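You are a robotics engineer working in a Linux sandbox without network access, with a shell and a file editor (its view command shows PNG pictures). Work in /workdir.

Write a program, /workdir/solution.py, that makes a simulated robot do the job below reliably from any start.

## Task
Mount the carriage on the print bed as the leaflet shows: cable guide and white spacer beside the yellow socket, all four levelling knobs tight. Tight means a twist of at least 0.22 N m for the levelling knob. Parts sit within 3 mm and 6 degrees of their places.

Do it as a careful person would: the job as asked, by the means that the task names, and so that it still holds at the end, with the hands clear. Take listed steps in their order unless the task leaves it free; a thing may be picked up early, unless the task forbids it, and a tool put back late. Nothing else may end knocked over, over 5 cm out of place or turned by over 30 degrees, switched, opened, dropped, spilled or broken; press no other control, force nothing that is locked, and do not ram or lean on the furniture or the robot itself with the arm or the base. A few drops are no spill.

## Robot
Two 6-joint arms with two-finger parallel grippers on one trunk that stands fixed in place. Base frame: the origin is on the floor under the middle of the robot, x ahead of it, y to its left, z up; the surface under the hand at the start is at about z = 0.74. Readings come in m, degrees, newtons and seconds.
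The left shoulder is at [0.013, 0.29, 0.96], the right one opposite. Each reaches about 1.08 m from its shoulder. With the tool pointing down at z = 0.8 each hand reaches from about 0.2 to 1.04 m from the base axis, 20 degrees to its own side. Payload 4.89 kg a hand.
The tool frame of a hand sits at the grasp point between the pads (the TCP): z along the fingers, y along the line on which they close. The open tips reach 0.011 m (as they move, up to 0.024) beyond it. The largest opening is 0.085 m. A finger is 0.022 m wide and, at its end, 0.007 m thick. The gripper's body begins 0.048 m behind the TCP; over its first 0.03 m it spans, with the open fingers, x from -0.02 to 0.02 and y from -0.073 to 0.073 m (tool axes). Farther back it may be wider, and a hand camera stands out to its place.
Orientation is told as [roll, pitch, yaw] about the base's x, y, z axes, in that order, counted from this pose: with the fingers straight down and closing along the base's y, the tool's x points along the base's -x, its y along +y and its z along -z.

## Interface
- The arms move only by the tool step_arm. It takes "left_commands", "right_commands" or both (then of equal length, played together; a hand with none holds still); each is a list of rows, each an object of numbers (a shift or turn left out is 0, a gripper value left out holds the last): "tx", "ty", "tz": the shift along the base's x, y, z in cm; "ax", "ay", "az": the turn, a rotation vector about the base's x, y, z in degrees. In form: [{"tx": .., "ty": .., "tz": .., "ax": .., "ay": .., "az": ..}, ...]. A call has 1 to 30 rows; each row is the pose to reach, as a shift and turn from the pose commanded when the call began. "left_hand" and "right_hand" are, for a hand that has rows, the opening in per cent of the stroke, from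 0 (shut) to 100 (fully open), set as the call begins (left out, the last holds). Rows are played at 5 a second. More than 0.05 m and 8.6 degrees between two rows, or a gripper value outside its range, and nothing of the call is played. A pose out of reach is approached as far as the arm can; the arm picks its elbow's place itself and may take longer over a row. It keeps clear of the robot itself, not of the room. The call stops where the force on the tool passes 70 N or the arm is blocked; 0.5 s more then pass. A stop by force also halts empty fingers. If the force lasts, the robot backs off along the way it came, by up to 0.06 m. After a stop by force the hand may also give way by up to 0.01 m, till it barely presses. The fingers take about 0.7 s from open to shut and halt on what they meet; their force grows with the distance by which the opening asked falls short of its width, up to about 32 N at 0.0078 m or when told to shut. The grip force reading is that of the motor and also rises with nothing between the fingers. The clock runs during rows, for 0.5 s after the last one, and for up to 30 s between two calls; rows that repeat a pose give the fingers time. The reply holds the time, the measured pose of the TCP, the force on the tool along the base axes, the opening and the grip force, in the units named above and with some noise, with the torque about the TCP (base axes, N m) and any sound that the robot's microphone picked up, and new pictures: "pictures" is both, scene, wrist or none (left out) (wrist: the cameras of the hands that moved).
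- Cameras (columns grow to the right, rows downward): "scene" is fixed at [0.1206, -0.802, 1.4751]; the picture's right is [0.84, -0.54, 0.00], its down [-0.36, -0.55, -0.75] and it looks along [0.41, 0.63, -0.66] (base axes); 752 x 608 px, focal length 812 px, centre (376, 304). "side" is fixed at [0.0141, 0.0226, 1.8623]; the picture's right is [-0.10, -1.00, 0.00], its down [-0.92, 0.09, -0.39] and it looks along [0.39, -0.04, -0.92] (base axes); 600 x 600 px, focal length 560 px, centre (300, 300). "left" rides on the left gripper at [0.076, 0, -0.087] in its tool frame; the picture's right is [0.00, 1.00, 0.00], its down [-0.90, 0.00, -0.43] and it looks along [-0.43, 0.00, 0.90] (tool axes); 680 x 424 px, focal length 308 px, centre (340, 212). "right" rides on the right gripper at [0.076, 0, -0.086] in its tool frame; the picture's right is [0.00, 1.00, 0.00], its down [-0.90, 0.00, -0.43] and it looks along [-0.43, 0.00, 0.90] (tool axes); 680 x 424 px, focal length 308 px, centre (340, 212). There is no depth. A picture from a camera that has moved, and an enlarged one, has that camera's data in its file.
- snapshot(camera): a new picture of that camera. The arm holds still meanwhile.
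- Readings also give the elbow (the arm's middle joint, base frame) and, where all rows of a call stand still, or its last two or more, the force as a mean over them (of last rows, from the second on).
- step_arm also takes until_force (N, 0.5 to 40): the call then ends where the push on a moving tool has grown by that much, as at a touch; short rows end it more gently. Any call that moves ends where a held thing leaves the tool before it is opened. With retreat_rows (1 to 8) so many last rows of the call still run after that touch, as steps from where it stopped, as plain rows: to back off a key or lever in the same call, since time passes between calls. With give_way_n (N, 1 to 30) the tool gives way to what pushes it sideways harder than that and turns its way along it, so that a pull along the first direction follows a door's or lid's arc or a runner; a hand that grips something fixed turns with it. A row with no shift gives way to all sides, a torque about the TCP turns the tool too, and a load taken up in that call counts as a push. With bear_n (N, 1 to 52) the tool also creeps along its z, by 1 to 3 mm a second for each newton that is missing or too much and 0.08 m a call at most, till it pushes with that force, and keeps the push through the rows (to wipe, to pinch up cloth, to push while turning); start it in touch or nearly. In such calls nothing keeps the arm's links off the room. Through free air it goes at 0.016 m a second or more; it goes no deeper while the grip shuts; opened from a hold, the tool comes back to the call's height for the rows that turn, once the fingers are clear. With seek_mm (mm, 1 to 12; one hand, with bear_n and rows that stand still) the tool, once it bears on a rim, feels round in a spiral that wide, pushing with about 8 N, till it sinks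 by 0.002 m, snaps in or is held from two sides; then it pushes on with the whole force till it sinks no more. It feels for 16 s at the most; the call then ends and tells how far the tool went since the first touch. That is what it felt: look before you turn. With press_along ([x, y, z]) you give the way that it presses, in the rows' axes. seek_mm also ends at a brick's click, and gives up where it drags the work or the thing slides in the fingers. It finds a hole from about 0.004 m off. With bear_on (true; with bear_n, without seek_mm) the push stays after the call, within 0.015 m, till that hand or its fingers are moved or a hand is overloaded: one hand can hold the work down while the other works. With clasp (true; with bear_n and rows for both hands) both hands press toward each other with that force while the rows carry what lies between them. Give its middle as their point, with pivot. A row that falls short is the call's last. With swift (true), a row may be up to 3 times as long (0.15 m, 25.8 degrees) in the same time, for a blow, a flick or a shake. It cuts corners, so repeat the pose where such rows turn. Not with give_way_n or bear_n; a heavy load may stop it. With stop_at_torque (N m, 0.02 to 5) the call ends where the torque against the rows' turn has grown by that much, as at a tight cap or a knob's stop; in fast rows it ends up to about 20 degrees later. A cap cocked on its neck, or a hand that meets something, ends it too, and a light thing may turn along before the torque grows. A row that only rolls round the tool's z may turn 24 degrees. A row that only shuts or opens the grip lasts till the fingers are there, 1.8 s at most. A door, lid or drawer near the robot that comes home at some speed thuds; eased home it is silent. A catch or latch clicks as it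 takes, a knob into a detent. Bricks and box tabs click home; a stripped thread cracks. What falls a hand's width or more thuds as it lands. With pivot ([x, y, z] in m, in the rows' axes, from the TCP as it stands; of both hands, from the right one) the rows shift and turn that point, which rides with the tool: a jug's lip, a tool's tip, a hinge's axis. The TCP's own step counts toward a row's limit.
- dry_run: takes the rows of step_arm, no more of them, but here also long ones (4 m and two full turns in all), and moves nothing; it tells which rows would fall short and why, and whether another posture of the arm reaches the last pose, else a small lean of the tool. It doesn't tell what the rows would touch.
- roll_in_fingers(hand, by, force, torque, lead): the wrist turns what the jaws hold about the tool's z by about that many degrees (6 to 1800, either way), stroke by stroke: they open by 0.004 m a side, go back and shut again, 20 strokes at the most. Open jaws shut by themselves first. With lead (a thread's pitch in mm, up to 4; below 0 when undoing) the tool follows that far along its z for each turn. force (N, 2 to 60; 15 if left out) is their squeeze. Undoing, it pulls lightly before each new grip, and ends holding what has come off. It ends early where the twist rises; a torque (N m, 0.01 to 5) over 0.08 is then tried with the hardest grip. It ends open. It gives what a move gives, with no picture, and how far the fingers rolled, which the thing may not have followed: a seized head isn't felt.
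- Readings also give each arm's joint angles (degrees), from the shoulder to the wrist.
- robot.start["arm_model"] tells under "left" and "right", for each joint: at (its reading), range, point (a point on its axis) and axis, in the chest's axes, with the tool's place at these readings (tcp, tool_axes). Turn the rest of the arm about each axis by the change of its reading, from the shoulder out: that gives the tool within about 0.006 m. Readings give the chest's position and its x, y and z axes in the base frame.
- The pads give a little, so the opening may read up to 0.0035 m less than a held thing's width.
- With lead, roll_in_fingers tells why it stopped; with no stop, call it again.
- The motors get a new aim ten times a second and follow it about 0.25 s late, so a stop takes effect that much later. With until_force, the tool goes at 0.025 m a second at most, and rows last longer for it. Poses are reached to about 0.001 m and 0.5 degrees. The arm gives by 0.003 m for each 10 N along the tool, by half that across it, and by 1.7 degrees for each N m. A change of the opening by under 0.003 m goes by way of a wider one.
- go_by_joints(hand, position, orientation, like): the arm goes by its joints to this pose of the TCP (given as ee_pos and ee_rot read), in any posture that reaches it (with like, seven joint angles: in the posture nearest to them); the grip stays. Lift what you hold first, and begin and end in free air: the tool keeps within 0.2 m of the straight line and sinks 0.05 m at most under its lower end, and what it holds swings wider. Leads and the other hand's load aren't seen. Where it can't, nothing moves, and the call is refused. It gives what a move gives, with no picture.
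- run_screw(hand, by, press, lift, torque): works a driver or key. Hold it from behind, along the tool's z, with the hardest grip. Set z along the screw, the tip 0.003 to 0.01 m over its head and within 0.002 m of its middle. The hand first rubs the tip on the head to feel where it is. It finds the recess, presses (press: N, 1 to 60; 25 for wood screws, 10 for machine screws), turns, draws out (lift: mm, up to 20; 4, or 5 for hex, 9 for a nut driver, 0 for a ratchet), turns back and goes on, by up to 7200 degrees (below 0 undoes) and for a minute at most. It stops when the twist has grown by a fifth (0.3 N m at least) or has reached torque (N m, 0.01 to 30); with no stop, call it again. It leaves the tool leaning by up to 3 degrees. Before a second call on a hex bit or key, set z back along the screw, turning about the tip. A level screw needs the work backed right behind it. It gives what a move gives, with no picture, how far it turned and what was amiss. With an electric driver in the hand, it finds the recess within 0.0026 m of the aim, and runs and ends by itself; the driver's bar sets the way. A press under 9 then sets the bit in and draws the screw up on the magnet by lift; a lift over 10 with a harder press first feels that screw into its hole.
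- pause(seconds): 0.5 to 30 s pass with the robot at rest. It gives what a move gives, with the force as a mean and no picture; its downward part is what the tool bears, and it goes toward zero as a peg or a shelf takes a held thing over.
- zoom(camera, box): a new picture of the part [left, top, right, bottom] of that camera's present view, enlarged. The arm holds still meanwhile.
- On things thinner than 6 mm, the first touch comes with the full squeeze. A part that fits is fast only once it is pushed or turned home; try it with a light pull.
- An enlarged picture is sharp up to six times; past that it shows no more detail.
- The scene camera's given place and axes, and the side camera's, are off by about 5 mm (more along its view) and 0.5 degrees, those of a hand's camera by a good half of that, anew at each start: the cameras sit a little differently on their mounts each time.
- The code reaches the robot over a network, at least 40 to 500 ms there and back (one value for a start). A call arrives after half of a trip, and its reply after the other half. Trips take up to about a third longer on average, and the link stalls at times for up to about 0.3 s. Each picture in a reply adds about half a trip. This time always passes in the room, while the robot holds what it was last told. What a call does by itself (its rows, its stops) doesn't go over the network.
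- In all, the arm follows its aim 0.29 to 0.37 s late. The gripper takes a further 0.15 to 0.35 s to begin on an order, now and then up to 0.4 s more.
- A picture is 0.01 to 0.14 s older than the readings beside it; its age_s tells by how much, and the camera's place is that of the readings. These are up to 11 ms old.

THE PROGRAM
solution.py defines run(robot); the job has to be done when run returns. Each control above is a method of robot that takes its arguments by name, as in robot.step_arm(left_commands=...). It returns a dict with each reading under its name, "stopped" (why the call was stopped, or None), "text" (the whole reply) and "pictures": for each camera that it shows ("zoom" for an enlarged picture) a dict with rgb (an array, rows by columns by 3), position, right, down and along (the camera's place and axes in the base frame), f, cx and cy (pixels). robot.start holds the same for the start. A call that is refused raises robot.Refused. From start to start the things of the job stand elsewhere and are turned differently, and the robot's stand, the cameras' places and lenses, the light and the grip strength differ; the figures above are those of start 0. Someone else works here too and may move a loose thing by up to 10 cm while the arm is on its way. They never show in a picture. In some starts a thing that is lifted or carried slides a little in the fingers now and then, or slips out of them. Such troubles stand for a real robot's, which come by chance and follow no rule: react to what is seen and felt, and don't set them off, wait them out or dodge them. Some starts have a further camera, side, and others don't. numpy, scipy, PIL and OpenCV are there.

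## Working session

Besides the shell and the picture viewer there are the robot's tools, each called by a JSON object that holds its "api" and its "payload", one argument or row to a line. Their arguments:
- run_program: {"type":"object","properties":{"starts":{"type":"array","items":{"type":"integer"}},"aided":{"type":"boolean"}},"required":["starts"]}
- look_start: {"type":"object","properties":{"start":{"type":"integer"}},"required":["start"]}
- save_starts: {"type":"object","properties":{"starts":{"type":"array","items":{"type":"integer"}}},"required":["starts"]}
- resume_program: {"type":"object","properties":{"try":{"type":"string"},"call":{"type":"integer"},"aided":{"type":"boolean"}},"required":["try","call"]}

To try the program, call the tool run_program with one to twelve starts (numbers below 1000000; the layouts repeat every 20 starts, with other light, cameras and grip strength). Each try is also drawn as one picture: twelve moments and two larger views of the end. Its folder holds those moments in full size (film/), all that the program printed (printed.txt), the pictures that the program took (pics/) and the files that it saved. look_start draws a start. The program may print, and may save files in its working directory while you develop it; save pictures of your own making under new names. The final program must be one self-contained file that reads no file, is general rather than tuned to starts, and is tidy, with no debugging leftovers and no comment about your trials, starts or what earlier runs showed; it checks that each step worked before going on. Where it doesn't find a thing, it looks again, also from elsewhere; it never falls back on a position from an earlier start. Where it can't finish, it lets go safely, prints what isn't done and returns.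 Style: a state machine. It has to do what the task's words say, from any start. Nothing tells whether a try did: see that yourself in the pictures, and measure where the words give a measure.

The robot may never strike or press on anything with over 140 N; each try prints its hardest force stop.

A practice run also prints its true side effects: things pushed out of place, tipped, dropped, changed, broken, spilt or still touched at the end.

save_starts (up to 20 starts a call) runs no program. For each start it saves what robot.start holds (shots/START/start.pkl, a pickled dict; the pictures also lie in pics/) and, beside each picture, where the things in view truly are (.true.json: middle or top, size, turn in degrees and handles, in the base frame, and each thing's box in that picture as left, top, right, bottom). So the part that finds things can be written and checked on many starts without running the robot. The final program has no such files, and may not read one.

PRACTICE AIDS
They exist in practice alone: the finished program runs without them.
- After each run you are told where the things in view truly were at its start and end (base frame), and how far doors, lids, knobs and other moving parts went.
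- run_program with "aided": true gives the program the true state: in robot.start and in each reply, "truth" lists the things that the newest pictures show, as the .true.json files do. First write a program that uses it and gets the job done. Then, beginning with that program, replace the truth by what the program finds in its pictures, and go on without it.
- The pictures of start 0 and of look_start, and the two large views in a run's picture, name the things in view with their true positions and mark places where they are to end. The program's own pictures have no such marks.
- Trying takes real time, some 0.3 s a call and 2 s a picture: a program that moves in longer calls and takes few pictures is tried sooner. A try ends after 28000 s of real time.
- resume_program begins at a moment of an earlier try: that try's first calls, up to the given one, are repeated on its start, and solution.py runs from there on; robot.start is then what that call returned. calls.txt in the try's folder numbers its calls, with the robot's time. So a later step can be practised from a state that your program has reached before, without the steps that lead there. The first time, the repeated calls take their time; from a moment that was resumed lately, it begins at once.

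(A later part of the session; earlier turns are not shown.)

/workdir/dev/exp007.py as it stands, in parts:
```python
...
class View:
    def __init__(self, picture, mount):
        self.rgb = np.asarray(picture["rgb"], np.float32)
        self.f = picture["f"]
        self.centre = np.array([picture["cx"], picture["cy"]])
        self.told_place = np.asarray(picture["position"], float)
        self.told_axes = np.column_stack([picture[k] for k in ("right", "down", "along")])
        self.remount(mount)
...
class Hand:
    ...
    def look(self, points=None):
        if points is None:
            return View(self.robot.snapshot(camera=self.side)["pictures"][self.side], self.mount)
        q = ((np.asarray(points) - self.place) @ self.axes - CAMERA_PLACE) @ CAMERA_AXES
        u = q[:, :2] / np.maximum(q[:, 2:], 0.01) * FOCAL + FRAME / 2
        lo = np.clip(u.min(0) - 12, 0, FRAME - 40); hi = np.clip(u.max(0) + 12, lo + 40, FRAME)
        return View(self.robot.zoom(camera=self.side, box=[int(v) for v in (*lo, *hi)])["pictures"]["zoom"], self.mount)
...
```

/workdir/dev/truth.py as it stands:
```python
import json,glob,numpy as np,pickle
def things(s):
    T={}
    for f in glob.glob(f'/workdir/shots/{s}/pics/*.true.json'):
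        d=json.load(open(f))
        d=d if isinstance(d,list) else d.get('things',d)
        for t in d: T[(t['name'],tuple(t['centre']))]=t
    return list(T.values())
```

```bash
mkdir -p /workdir/src && cd /workdir/src && cat > a_geometry.py <<'EOF'
"""Mount the carriage on the print bed as the leaflet shows.

Lengths are in mm and angles in degrees; the robot's own units are met in Hand and View only.
A frame is a 4 x 4 matrix. A stance is [x, y, z, yaw, pitch, roll] of a hand's grasp point; its yaw
is not wrapped, so it also tells how the wrist is wound. At a stance with all angles zero the fingers
point down, close along y, and the camera stands out toward -x.
"""
from dataclasses import dataclass
from enum import Enum, auto
from functools import lru_cache
from itertools import product
from typing import Callable

import cv2
import numpy as np
from numpy.linalg import inv, norm
from scipy.linalg import block_diag
from scipy.optimize import least_squares
from scipy.spatial.transform import Rotation


class Trouble(Exception):
    """Something did not go as planned."""


# ---------------------------------------------------------------- frames and solids

UP = np.array([0.0, 0.0, 1.0])


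def frame_at(x=0.0, y=0.0, z=0.0, yaw=0.0, pitch=0.0, roll=0.0):
    frame = np.eye(4)
    frame[:3, :3] = Rotation.from_euler("ZYX", [yaw, pitch, roll], degrees=True).as_matrix()
    frame[:3, 3] = x, y, z
    return frame


def stance_of(frame):
    return np.r_[frame[:3, 3], Rotation.from_matrix(frame[:3, :3]).as_euler("ZYX", degrees=True)]


def yaw_of(frame):
    return np.degrees(np.arctan2(frame[1, 0], frame[0, 0]))


def tilt_of(frame):
    return np.degrees(np.arccos(np.clip(frame[2, 2], -1, 1)))


def apply(frame, points):
    return np.asarray(points, float) @ frame[:3, :3].T + frame[:3, 3]


def nudged(frame, step):
    """The frame shifted by step[:3] and turned about its origin by the rotation vector step[3:]."""
    moved = frame.copy()
    moved[:3, :3] = Rotation.from_rotvec(step[3:], degrees=True).as_matrix() @ frame[:3, :3]
    moved[:3, 3] += step[:3]
    return moved


def raised(stance, height):
    return stance + [0, 0, height, 0, 0, 0]


def wrap(angle, period=360.0):
    return (angle + period / 2) % period - period / 2


def heading(yaw):
    return np.array([np.cos(np.radians(yaw)), np.sin(np.radians(yaw)), 0.0])


@dataclass(frozen=True)
class Prism:
    """An upright box with rounded corners; with a wall, only a rim of that thickness."""
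    x: float
    y: float
    half_x: float
    half_y: float
    low: float
    high: float
    radius: float = 0.5
    wall: float = 0.0

    def side_distance(self, points):
        dx = abs(points[..., 0] - self.x) - self.half_x + self.radius
        dy = abs(points[..., 1] - self.y) - self.half_y + self.radius
        return np.hypot(np.maximum(dx, 0), np.maximum(dy, 0)) + np.minimum(np.maximum(dx, dy), 0) - self.radius

    def distance(self, points):
        side = self.side_distance(points)
        if self.wall:
            side = abs(side + self.wall / 2) - self.wall / 2
        up = np.maximum(self.low - points[..., 2], points[..., 2] - self.high)
        return np.hypot(np.maximum(side, 0), np.maximum(up, 0)) + np.minimum(np.maximum(side, up), 0)

    def outline(self, spacing):
        """Points round the outline at height zero, and their outward normals."""
        signs = [(1, 1), (-1, 1), (-1, -1), (1, -1)]
        corners = np.array([(self.x + a * (self.half_x - self.radius), self.y + b * (self.half_y - self.radius), 0)
                            for a, b in signs])
        centres, angles = [], []
        for quarter, (corner, following) in enumerate(zip(corners, np.roll(corners, -1, axis=0))):
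            for share in evenly(max(1, round(np.pi / 2 * self.radius / spacing))):
                centres.append(corner)
                angles.append(90 * (quarter + share))
            for share in evenly(round(norm(following - corner) / spacing)):
                centres.append(corner + share * (following - corner))
                angles.append(90 * (quarter + 1))
        normals = np.array([heading(angle) for angle in angles])
        return np.array(centres) + self.radius * normals, normals


def evenly(count):
    return (np.arange(count) + 0.5) / max(count, 1)


def disc(x, y, radius, low, high):
    return Prism(x, y, radius, radius, low, high, radius)


@dataclass(frozen=True)
class Shape:
    """Prisms, and the upper mouths of the holes that go through them."""
    prisms: tuple
    holes: tuple = ()

    def distance(self, points):
        return np.min([prism.distance(points) for prism in self.prisms], axis=0)

    @property
    def height(self):
        return max(prism.high for prism in self.prisms)

    @property
    @lru_cache(maxsize=None)
    def skin(self):
        """Points all over the sides, closer together on small prisms."""
        points = []
        for prism in self.prisms:
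            spacing = max(3.0, min(prism.half_x, prism.half_y) / 2)
            levels = np.linspace(prism.low, prism.high, 2 + int((prism.high - prism.low) / (4 * spacing)))
            points += [prism.outline(spacing)[0] + z * UP for z in levels]
        return np.vstack(points)

    @property
    def span(self):
        return norm(self.skin[:, :2], axis=1).max()

    def edges(self, eye):
        """Points and directions along the rims, the holes and the contours as seen from the eye."""
        spacing = 0.6 + self.span / 60
        points, directions = [], []
        for prism in self.prisms:
            rim, normals = prism.outline(spacing)
            for z, inward in ((prism.low, 0.5), (prism.high, -0.5)):
                free = self.distance(rim + 0.5 * normals + (z + inward) * UP) > 0
                points.append(rim[free] + z * UP)
                directions.append(np.cross(UP, normals[free]))
            facing = np.sum((eye - rim) * normals, axis=1) > 0
            levels = prism.low + (prism.high - prism.low) * evenly(round((prism.high - prism.low) / spacing))
            for i in np.flatnonzero(facing != np.roll(facing, 1)):
                points.append((rim[i] + rim[i - 1]) / 2 + levels[:, None] * UP)
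                directions.append(np.tile(UP, (len(levels), 1)))
        for x, y, z in self.holes:
            rim, normals = disc(x, y, HOLE_RADIUS, z, z).outline(0.6)
            points.append(rim + z * UP)
            directions.append(np.cross(UP, normals))
        return np.vstack(points), np.vstack(directions)


@dataclass(eq=False)
class Thing:
    shape: Shape
    frame: np.ndarray

    @property
    def place(self):
        return self.frame[:3, 3]

    @property
    def middle(self):
        return apply(self.frame, UP * self.shape.height / 2)

    @property
    def skin(self):
        return apply(self.frame, self.shape.skin)

    def distance(self, points):
        return self.shape.distance(apply(inv(self.frame), points))


def hidden(points, eye, things):
    """Which points do the things hide from the eye?"""
    rays = (eye - points) / norm(eye - points, axis=1, keepdims=True)
    steps = np.r_[np.geomspace(0.5, 8, 7), np.arange(11, 90, 3)]
    along = points[:, None] + steps[:, None] * rays[:, None]
    return np.any([thing.distance(along).min(axis=1) < -0.15 for thing in things], axis=0)


# ---------------------------------------------------------------- the things of the job

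HOLE_RADIUS = 3.1
TABLE_GUESS = 740.0
BED_THICKNESS = 7.0
TRAY_FLOOR = 4.0
LINE_HALF, LINE_HEIGHT = 105.37, 0.8      # the white line printed round the bed
STUD_TOP = 35.7
STUDS = ((-80, 80), (80, 80), (80, -80), (-80, -80))      # the first is beside the socket
SOCKET = Prism(-49, 102, 9, 6, 0, 8)
CARRIAGE_SEAT, KNOB_SEAT = 18.0, 22.0
THREAD_PITCH, THREAD_LENGTH = 0.8, 4.8
WHEELS = tuple(product((-30, 30), (-45, 45)))
LEAFLET_HALF, LEAFLET_SLOPE = 210.0, 63.0

BED = Shape((Prism(0, 0, 110, 110, -BED_THICKNESS, 0), SOCKET, *(disc(x, y, 2.5, 0, STUD_TOP) for x, y in STUDS)))
TRAY = Shape((Prism(0, 0, 125, 125, 0, 12, radius=14, wall=4.5),))
LEAFLET = Shape((Prism(148.5, 0, 148.5, LEAFLET_HALF, -12, 0),))      # its x runs up the slope
GUIDE = Shape((Prism(0, 0.5, 12, 11.5, 0, 3, 2.5), Prism(0, 23, 12, 11, 0, 3),
               Prism(-8.5, 24, 3.5, 10, 0, 15, 1), Prism(8.5, 24, 3.5, 10, 0, 15, 1)), ((0, 0, 3),))
WHITE_SPACER = Shape((disc(0, 0, 8, 0, 15),), ((0, 0, 15),))
ORANGE_SPACER = Shape((disc(0, 0, 8, 0, 18),), ((0, 0, 18),))
KNOB = Shape((disc(0, 0, 19.7, 0, 15),), ((0, 0, 15),))
CARRIAGE = Shape((Prism(0, -80, 93, 13, 0, 4, 6), Prism(0, 80, 93, 13, 0, 4, 6), Prism(0, 0, 44, 67, 0, 4),
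                  Prism(0, 0, 10, 21, 4, 22, 1), *(disc(x, y, 11, 4, 13) for x, y in WHEELS)),
                 tuple((x, y, 4) for x, y in STUDS))

FINGER_HALF = 11.0


def finger_length(opening):
    """How far the tips reach beyond the grasp point."""
    return float(np.interp(opening, [17, 30, 47, 65, 85], [24.2, 23.5, 21.2, 17.2, 10.8]))


@lru_cache(maxsize=None)
def fingers(opening):
    inner, tip = opening / 2, -finger_length(opening)
    return Shape(tuple(prism for side in (-1, 1) for prism in (
        Prism(0, side * (inner + 3.8), FINGER_HALF, 3.8, tip, tip + 38),
        Prism(0, side * (inner + 12), 9, 4.5, tip + 16, tip + 38),
        Prism(0, side * (inner + 17), 19.5, 15, tip + 38, 60))))


# Palm, gripper body, camera and wrist.
HAND_BODY = Shape((Prism(0, 0, 20, 70, 48, 90, 10), disc(0, 0, 45, 66, 160),
                   Prism(-72, 0, 34, 25, 72, 135, 5), disc(0, 0, 62, 160, 300)))
EOF
cat > b_vision.py <<'EOF'


# ---------------------------------------------------------------- pictures

IMAGE_SIZE = np.array([680.0, 424.0])


def camera_frame(picture):
    frame = np.eye(4)
    frame[:3, :3] = np.column_stack([picture[axis] for axis in ("right", "down", "along")])
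    frame[:3, 3] = 1000 * np.asarray(picture["position"])
    return frame


class View:
    """A hand camera's picture, with the hand's frame at that moment."""

    def __init__(self, picture, stated_mount, mount_error, opening):
        self.rgb = np.asarray(picture["rgb"], np.float32)
        self.focal, self.centre = picture["f"], np.array([picture["cx"], picture["cy"]])
        self.stated = camera_frame(picture)
        self.hand = self.stated @ inv(stated_mount)
        self.fingers = Thing(fingers(round(opening)), self.hand)
        self.fields = {}
        self.remount(mount_error)

    def remount(self, mount_error):
        self.camera = self.stated @ nudged(np.eye(4), mount_error)
        self.eye = self.camera[:3, 3]

    def project(self, points):
        seen = (points - self.eye) @ self.camera[:3, :3]
        return seen[..., :2] / np.maximum(seen[..., 2:], 1.0) * self.focal + self.centre

    def shows(self, points):
        pixels = self.project(points)
        return np.all((pixels > 2) & (pixels < np.array(self.rgb.shape[1::-1]) - 2), axis=-1)

    def tinted(self, tint, behind=()):
        """The tint of each pixel; NaN on the hand and on the things given."""
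        image = tint(*np.moveaxis(np.log(cv2.GaussianBlur(self.rgb, (0, 0), 0.7) + 8), 2, 0))
        covered = np.zeros(image.shape, np.uint8)
        for thing in (self.fingers, Thing(Shape(HAND_BODY.prisms[:1]), self.hand), *behind):
            for prism in thing.shape.prisms:
                pixels = self.project(apply(thing.frame, Shape((prism,)).skin))
                cv2.fillConvexPoly(covered, cv2.convexHull(np.clip(pixels, -3e4, 3e4).astype(np.int32)), 1)
        return np.where(cv2.dilate(covered, np.ones((7, 7), np.uint8)), np.float32("nan"), image)

    def edge_field(self, blur):
        """Edges in double-angle form: of length about one on a clear edge, whatever its contrast."""
        blur = round(blur, 1)
        if blur not in self.fields:
            image = cv2.GaussianBlur(np.log(self.rgb + 12), (0, 0), blur)
            gx, gy = (cv2.Sobel(image, -1, *order) * blur / 8 for order in ((1, 0), (0, 1)))
            xx, yy, xy = (gx * gx).sum(2), (gy * gy).sum(2), (gx * gy).sum(2)
            level = 3.7 * cv2.GaussianBlur(xx + yy, (0, 0), 2.5 * blur) + 0.05 ** 2
            self.fields[blur] = np.dstack([(xx - yy) / level, 2 * xy / level]).astype(np.float32)
        return self.fields[blur]


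def read(image, pixels, outside=np.nan):
    """The image's values at a two-dimensional array of pixel positions."""
    return cv2.remap(image, (pixels - 0.5).astype(np.float32), None, cv2.INTER_LINEAR, borderValue=(outside,) * 4)


# ---------------------------------------------------------------- finding things by their colours

@dataclass(frozen=True, eq=False)
class Pattern:
    """Pairs of points, of which the first has more of the tint than the second."""
    tint: Callable
    pairs: np.ndarray
    yaws: tuple
    cell: float
    enough: float


def pairs_across(prism, inside, outside, spacing):
    """Pairs over a prism's outline; inside and outside each give a distance from it and a height."""
    rim, normals = prism.outline(spacing)
    return np.stack([rim - inside[0] * normals + inside[1] * UP, rim + outside[0] * normals + outside[1] * UP], axis=1)


def leaflet_pairs():
    front = [((7, y, 14), (-8, y, 0)) for y in np.linspace(-200, 200, 20)]
    rise = np.tan(np.radians(LEAFLET_SLOPE))
    ends = [((z / rise, side * (LEAFLET_HALF - 5), z), (z / rise, side * (LEAFLET_HALF + 9), z))
            for side in (-1, 1) for z in (14, 28, 42, 56)]
    return np.array(front + ends)


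def carriage_pairs():
    pairs = [pairs_across(Prism(0, 0, 10, 21, 0, 0), (4, 22), (12, 4), 14)]
    for x, y in WHEELS:
        ring = disc(x, y, 9, 0, 0)
        pairs += [pairs_across(ring, (0, 13), (-5.5, 13), 14), pairs_across(ring, (0, 13), (8, 4), 14)]
    bars = [((x, y * 55, 4), (x, y * 80, 4)) for x in (-85, -65, 65, 85) for y in (-1, 1)]
    return np.vstack([*pairs, bars])


def dark(red, green, blue):
    return -green / 0.5


def warm(red, green, blue):
    return (red - green) / 0.35


def bluish(red, green, blue):
    return np.clip((blue - red - 0.35) / 0.4, 0, 1)


def pale(red, green, blue):
    return blue / 0.2


def not_wood(red, green, blue):
    return (blue - red) / 0.2


BED_PATTERN = Pattern(dark, pairs_across(BED.prisms[0], (11, 0), (7, -3), 22), tuple(range(0, 90, 3)), 3, 0.6)
TRAY_PATTERN = Pattern(not_wood, pairs_across(TRAY.prisms[0], (4, 11), (6, 6), 22), tuple(range(0, 90, 2)), 2.5, 0.6)
LEAFLET_PATTERN = Pattern(not_wood, leaflet_pairs(), tuple(range(-40, 41, 2)), 4, 0.55)


def search(view, pattern, centre, half, behind=()):
    """Frames at the centre's height where the pattern matches, each with its score, the best first."""
    image = view.tinted(pattern.tint, behind)
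    radius = norm(pattern.pairs[..., :2], axis=-1).max()
    cells, pad = int(half / pattern.cell), int(radius / pattern.cell) + 1
    line = np.arange(-cells - pad, cells + pad + 1) * pattern.cell
    grid = np.stack([*np.meshgrid(line, line, indexing="ij"), np.zeros((len(line),) * 2)], axis=-1) + centre
    planes = {z: read(image, view.project(grid + z * UP)) for z in np.unique(pattern.pairs[..., 2])}
    size = 2 * cells + 1
    scores = np.zeros((len(pattern.yaws), size, size), np.float32)
    for score, yaw in zip(scores, pattern.yaws):
        corners = np.rint(apply(frame_at(yaw=yaw), pattern.pairs)[..., :2] / pattern.cell).astype(int) + pad
        for corner, heights in zip(corners, pattern.pairs[..., 2]):
            more, less = (planes[z][i:i + size, j:j + size] for (i, j), z in zip(corner, heights))
            score += np.fmin(np.fmax(more - less, 0), 1) / len(pattern.pairs)
    found = []
    best = scores.max(axis=0)
    grid = grid[pad:-pad, pad:-pad]
    while best.max() >= pattern.enough and len(found) < 12:
        peak = np.unravel_index(best.argmax(), best.shape)
        near = norm(grid - grid[peak], axis=-1) < radius
        weights = np.maximum(scores[:, near] - (best[peak] - 0.1), 0)
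        yaws = np.array(pattern.yaws, float)
        close = abs(yaws - yaws[scores[(..., *peak)].argmax()]) < 25
        weights[~close] = 0
        place = np.average(grid[near], axis=0, weights=weights.sum(axis=0))
        found.append((frame_at(*place, np.average(yaws, weights=weights.sum(axis=1))), float(best[peak])))
        best[near] = 0
    return found


# ---------------------------------------------------------------- measuring things by their edges

def refine(view, thing, spread, axes=np.eye(3), others=(), coarsest=2.0):
    """Slide a thing's edges onto those in the picture; gives the thing and how well they agree, 0 to 1.

    spread: how far it may be off, in shifts along and turns about the axes; zero holds that fixed.
    """
    spread = np.asarray(spread, float)
    basis = (block_diag(axes, axes) * spread)[:, spread > 0]
    count = basis.shape[1]
    moves = np.array(list(product((0, -1, 1), repeat=count)))
    offset, agreement = np.zeros(count), 0.0
    pixels_per_mm = view.focal / norm(thing.middle - view.eye)
    for step in coarsest / 2 ** np.arange(round(np.log2(coarsest * 8)) + 1):
        frame = nudged(thing.frame, basis @ offset)
        own, directions = thing.shape.edges(apply(inv(frame), view.eye))
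        points = apply(frame, own)
        visible = view.shows(points) & ~hidden(points, view.eye, [Thing(thing.shape, frame), view.fingers, *others])
        if visible.sum() < 25:
            return thing, 0.0
        own, directions = own[visible], directions[visible]
        field = view.edge_field(max(1.0, 0.7 * max(step, 0.25) * pixels_per_mm))
        for _ in range(5):
            frame = nudged(thing.frame, basis @ offset)
            pixels = view.project(apply(frame, own))
            along = view.project(apply(frame, own + 0.1 * directions)) - pixels
            angle = np.arctan2(along[:, 0], -along[:, 1])
            slopes = np.stack([view.project(apply(nudged(frame, 0.01 * column), own)) - pixels
                               for column in basis.T], axis=-1) / 0.01
            across = np.cos(angle)[:, None] * slopes[:, 0] + np.sin(angle)[:, None] * slopes[:, 1]
            stiffness = across.T @ across / len(own) / (step * pixels_per_mm) ** 2 + 2 * np.eye(count)
            values, vectors = np.linalg.eigh(stiffness)
            trials = moves @ (0.7 * vectors / np.sqrt(values)).T
            seen = read(field, pixels + np.einsum("pij,tj->tpi", slopes, trials), 0.0)
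            scores = np.minimum(seen[..., 0] * np.cos(2 * angle) + seen[..., 1] * np.sin(2 * angle), 1).mean(axis=1)
            best = np.argmax(scores - 0.01 * np.sum((offset + trials) ** 2, axis=1))
            offset, agreement = offset + trials[best], float(scores[best])
            if best == 0:
                break
    return Thing(thing.shape, nudged(thing.frame, basis @ offset)), agreement


# ---------------------------------------------------------------- measuring the bed by its white line

LINE_NORMALS = np.repeat([heading(90 * side) for side in range(4)], 60, axis=0)
LINE_POINTS = (LINE_HALF * LINE_NORMALS + LINE_HEIGHT * UP
               + np.tile(np.linspace(-97, 97, 60), 4)[:, None] * np.cross(UP, LINE_NORMALS))


def trace_line(view, bed, span, others=()):
    """Which points of the line are seen within the span of where they should be, and at which pixels."""
    points, normals = apply(bed, LINE_POINTS), LINE_NORMALS @ bed[:3, :3].T
    reach = round(10 * span)
    offsets = np.arange(-reach - 70, reach + 26) / 10
    red = cv2.GaussianBlur(view.rgb[..., 0], (0, 0), 0.7)
    profiles = read(red, view.project(points[:, None] + offsets[:, None] * normals[:, None]))
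    windows = np.lib.stride_tricks.sliding_window_view(profiles, 96, axis=1)
    # The line has 2 to 7 mm of dark inside it and a dark gap outside; the bed's bright edge has not.
    flanks = np.maximum(windows[..., :50].max(axis=-1), windows[..., 90:93].min(axis=-1))
    contrast = np.nan_to_num(windows[..., 70] - flanks, nan=-1)
    best = (np.arange(len(points)), contrast.argmax(axis=1))
    good = (contrast[best] > np.fmax(10, 0.4 * flanks[best])) & (best[1] > 1) & (best[1] < 2 * reach - 1)
    good &= ~hidden(points, view.eye, [view.fingers, *others])
    core = np.nan_to_num(windows[best][:, 55:86])
    weights = np.maximum(core - (core.max(axis=1) + np.nan_to_num(flanks[best]))[:, None] / 2, 0) + 1e-6
    offset = offsets[best[1] + 70] + weights @ np.arange(-15, 16) / 10 / weights.sum(axis=1)
    return np.flatnonzero(good), view.project(points + offset[:, None] * normals)[good]


def line_misses(view, bed, traced):
    """How far, in mm as seen, the traced points lie beside the line."""
    index, pixels = traced
    points = apply(bed, LINE_POINTS[index])
    expected = view.project(points)
    along = view.project(apply(bed, LINE_POINTS[index] + np.cross(UP, LINE_NORMALS[index]))) - expected
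    miss = pixels - expected
    across = (miss[:, 0] * along[:, 1] - miss[:, 1] * along[:, 0]) / norm(along, axis=1)
    return across * norm(points - view.eye, axis=1) / view.focal


def fit_bed(view, bed, others=(), spans=(8, 3, 1.5), sink=0.0):
    """The bed's frame, and the number of points that fix it in its less well seen direction."""
    spread = np.array([10, 10, sink, 0, 0, 5.0])
    step = np.zeros(6)
    for span in spans:
        traced = trace_line(view, nudged(bed, step * spread), span, others)
        step = least_squares(lambda s: np.r_[line_misses(view, nudged(bed, s * spread), traced), 0.2 * s], step,
                             loss="soft_l1" if span > 4 else "cauchy", f_scale=0.3).x
    bed = nudged(bed, step * spread)
    sides = traced[0][abs(line_misses(view, bed, traced)) < 0.4] // 60
    return bed, min(np.sum(sides % 2 == 0), np.sum(sides % 2 == 1))


def calibrate(views, bed):
    """The bed's frame and the camera's mount error that explain all views, or None if they disagree."""
    traces = [trace_line(view, fit_bed(view, bed, spans=(15, 6, 4), sink=10)[0], 3) for view in views]

    def frame(values):
        return nudged(bed, np.r_[values[:3], 0, 0, values[3]])

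    def misses(values):
        for view in views:
            view.remount(values[4:])
        return [line_misses(view, frame(values), traced) for view, traced in zip(views, traces)]

    values = np.zeros(10)
    for loss, scale in (("soft_l1", 0.7), ("cauchy", 0.2)):
        values = least_squares(lambda v: np.concatenate([*misses(v), 0.02 * v]), values, loss=loss, f_scale=scale).x
        misses(values)
        traces = [trace_line(view, frame(values), 2) for view in views]
    agreeing = sum(np.sum(abs(miss) < 0.3) >= 50 for miss in misses(values))
    log('calib', stance_of(frame(values)), values[4:], [int(np.sum(abs(m) < 0.3)) for m in misses(values)])  #D
    return (frame(values), values[4:]) if agreeing >= len(views) - 1 else None


def turned_to_socket(view, bed):
    """The bed's frame turned by quarters till the yellow socket is in its place, or None if that is not seen."""
    patch = np.array([[(SOCKET.x + x, SOCKET.y + y, SOCKET.high) for x in (-5, 0, 5)] for y in (-3, 0)])
    image = view.tinted(lambda red, green, blue: (red + green) / 2 - blue)
    frames = [bed @ frame_at(yaw=90 * quarter) for quarter in range(4)]
    yellow = [np.nan_to_num(read(image, view.project(apply(frame, patch)))).mean() for frame in frames]
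    log('socket', np.array(yellow))  #D
    return frames[int(np.argmax(yellow))] if max(yellow) > max(0.5, sorted(yellow)[-2] + 0.3) else None
EOF
cat > ../dev/lib.py <<'EOF'
import sys, json, pickle, glob, time
import numpy as np
from PIL import Image
np.set_printoptions(precision=2,suppress=True,linewidth=200)
def log(*a): print(*a)
for f in sorted(glob.glob('/workdir/src/[a-z]_*.py')): exec(compile(open(f).read(),f,'exec'))
from truth import things
def load(path):
    path=path[:-4] if path.endswith('.png') else path
    d=json.load(open(path+'.json'))
    d['rgb']=np.array(Image.open(path+'.png').convert('RGB'))
    return d
def stated(s,side):
    S=pickle.load(open(f'/workdir/shots/{s}/start.pkl','rb'))
    r,p,y=S[side+'_ee_rot']
    return inv(frame_at(*1000*np.array(S[side+'_ee_pos']),y,p,r))@camera_frame(S['pictures'][side])
def draw(view,things_,im=None,colour=(0,255,0),gain=1,others=()):
    if im is None: im=np.ascontiguousarray(np.clip(255*(view.rgb/255*gain)**0.7,0,255).astype(np.uint8))
    for t in things_:
        own,_=t.shape.edges(apply(inv(t.frame),view.eye)); P=apply(t.frame,own)
        P=P[view.shows(P)&~hidden(P,view.eye,[t,view.fingers,*others])]
        for u in view.project(P): im[int(u[1]),int(u[0])]=colour; im[int(u[1]),int(u[0])+1]=colour
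    return im
def tile(ims,cols,out='/tmp/m.png',sc=1):
    if sc!=1: ims=[cv2.resize(i,None,fx=sc,fy=sc,interpolation=cv2.INTER_AREA) for i in ims]
    h=max(i.shape[0] for i in ims); w=max(i.shape[1] for i in ims); rows=(len(ims)+cols-1)//cols
    W=np.zeros((rows*h,cols*w,3),np.uint8)
    for j,i in enumerate(ims): W[j//cols*h:j//cols*h+i.shape[0],j%cols*w:j%cols*w+i.shape[1]]=i
    Image.fromarray(W).save(out)
EOF
cat > ../dev/t1.py <<'EOF'
from lib import *
ims=[]
for s,bed0 in((0,(417,76,747,-89)),(5,(634,14,747,-80))):
    D=f'/workdir/runs/007_start{s}/pics/'
    Z=sorted(glob.glob(D+'*zoom.png'))
    M={k:stated(s,k) for k in('left','right')}; E={}
    t=time.time()
    bed,E['right']=calibrate([View(load(f),M['right'],np.zeros(6),85) for f in Z[:7]],frame_at(*bed0))
    i=[k for k,f in enumerate(Z) if '156' in f][0]
    _,E['left']=calibrate([View(load(f),M['left'],np.zeros(6),85) for f in Z[i:i+7]],frame_at(*bed0))
    print('t',time.time()-t)
    pickle.dump((bed,E),open(f'/tmp/cal{s}.pkl','wb'))
    for n,side,w,shape,p in (('062','right',24,GUIDE,(-24,0,-30.7,-90)),('083','right',16,WHITE_SPACER,(0,0,-30 if s==0 else -28.2,0)),('103','right',16,ORANGE_SPACER,(0,0,-32 if s==0 else -28.8,0)),('123','right',16,ORANGE_SPACER,(0,0,-28.2,0)),('209','right',40,KNOB,(0,0,-25,0)),('184','left',20,CARRIAGE,(0,0,-31.5,-90))):
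        v=View(load(glob.glob(D+n+'*png')[0]),M[side],E[side],w)
        th=Thing(shape,v.hand@frame_at(*p))
        rnd=shape in(WHITE_SPACER,ORANGE_SPACER,KNOB)
        for spread in ((1.5,1,0.3,0,0.5,0 if rnd else 1),(3,1,3,0,5,0 if rnd else 1)):
            t=time.time(); r,a=refine(v,th,spread,v.hand[:3,:3])
            print(s,n,stance_of(inv(v.hand)@r.frame),'%.2f'%a,'%.2fs'%(time.time()-t))
        ims.append(draw(v,[r]))
tile(ims,3,sc=0.8)
EOF
cd ../dev; python t1.py
```

```text
calib [416.93  76.24 747.33 -89.44   0.     0.  ] [-2.43 -1.45 -9.31 -0.06 -0.12  0.13] [188, 207, 186, 104, 138, 217, 125]
calib [416.97  75.98 746.76 -89.45   0.     0.  ] [-1.11 -2.51  3.34  0.29 -0.09  0.18] [203, 193, 179, 80, 114, 167, 96]
t 4.980905771255493
0 062 [-24.29   0.25 -30.62 -89.89  -0.     0.2 ] 0.35 0.59s
0 062 [-24.63   0.32 -30.42 -89.78   0.    -1.81] 0.38 0.20s
0 083 [ -0.06   0.49 -30.12   0.     0.28  -0.  ] 0.27 0.50s
0 083 [  3.4    0.24 -34.16  -0.    -1.29   0.  ] 0.37 0.08s
0 103 [ -1.45   0.45 -32.33   0.     0.08  -0.  ] 0.30 0.49s
0 103 [  0.96   0.38 -35.2   -0.    -1.16   0.  ] 0.42 0.07s
0 123 [ -1.28   0.08 -28.23  -0.    -0.04   0.  ] 0.33 0.49s
0 123 [  1.22   0.44 -30.9   -0.    -1.67   0.  ] 0.44 0.08s
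0 209 [  0.42   0.18 -25.08   0.     0.19   0.  ] 0.26 0.45s
0 209 [  0.95   0.35 -25.64  -0.    -0.17  -0.  ] 0.27 0.11s
0 184 [ -0.4   -0.21 -31.22 -90.14  -0.    -0.06] 0.34 0.73s
0 184 [ -0.36  -0.16 -30.98 -90.13   0.     0.1 ] 0.35 0.53s
calib [634.86  13.6  746.74 -80.5    0.     0.  ] [ 0.6  -0.76 -1.3  -0.2   0.29 -0.02] [217, 182, 139, 214, 121, 219, 119]
calib [634.46  13.52 746.78 -80.47   0.     0.  ] [ 1.05 -1.38  0.61  0.09  0.26 -0.17] [190, 197, 177, 198, 115, 154, 108]
t 4.181913375854492
5 062 [-26.23   0.01 -30.84 -90.36  -0.    -0.19] 0.37 0.53s
5 062 [-25.8   -0.06 -32.58 -90.19  -0.    -0.84] 0.41 0.21s
5 083 [  2.15  -0.38 -28.29  -0.     0.1    0.  ] 0.31 0.43s
5 083 [  4.29  -0.24 -30.69   0.    -0.96  -0.  ] 0.41 0.07s
5 103 [  1.83  -0.04 -28.93   0.    -0.12  -0.  ] 0.33 0.42s
5 103 [  3.16  -0.14 -30.17   0.    -1.05  -0.  ] 0.39 0.07s
5 123 [  1.63  -0.36 -28.33   0.    -0.14  -0.  ] 0.32 0.44s
5 123 [  3.85  -0.12 -30.97   0.    -0.79  -0.  ] 0.45 0.05s
5 209 [  1.84  -0.09 -25.16  -0.     0.07   0.  ] 0.30 0.34s
5 209 [  2.12  -0.13 -25.48   0.    -0.46  -0.  ] 0.30 0.07s
5 184 [  0.36  -0.52 -31.67 -89.96  -0.     0.26] 0.32 0.57s
5 184 [  0.28  -0.51 -32.28 -89.97   0.    -0.13] 0.33 0.54s
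```

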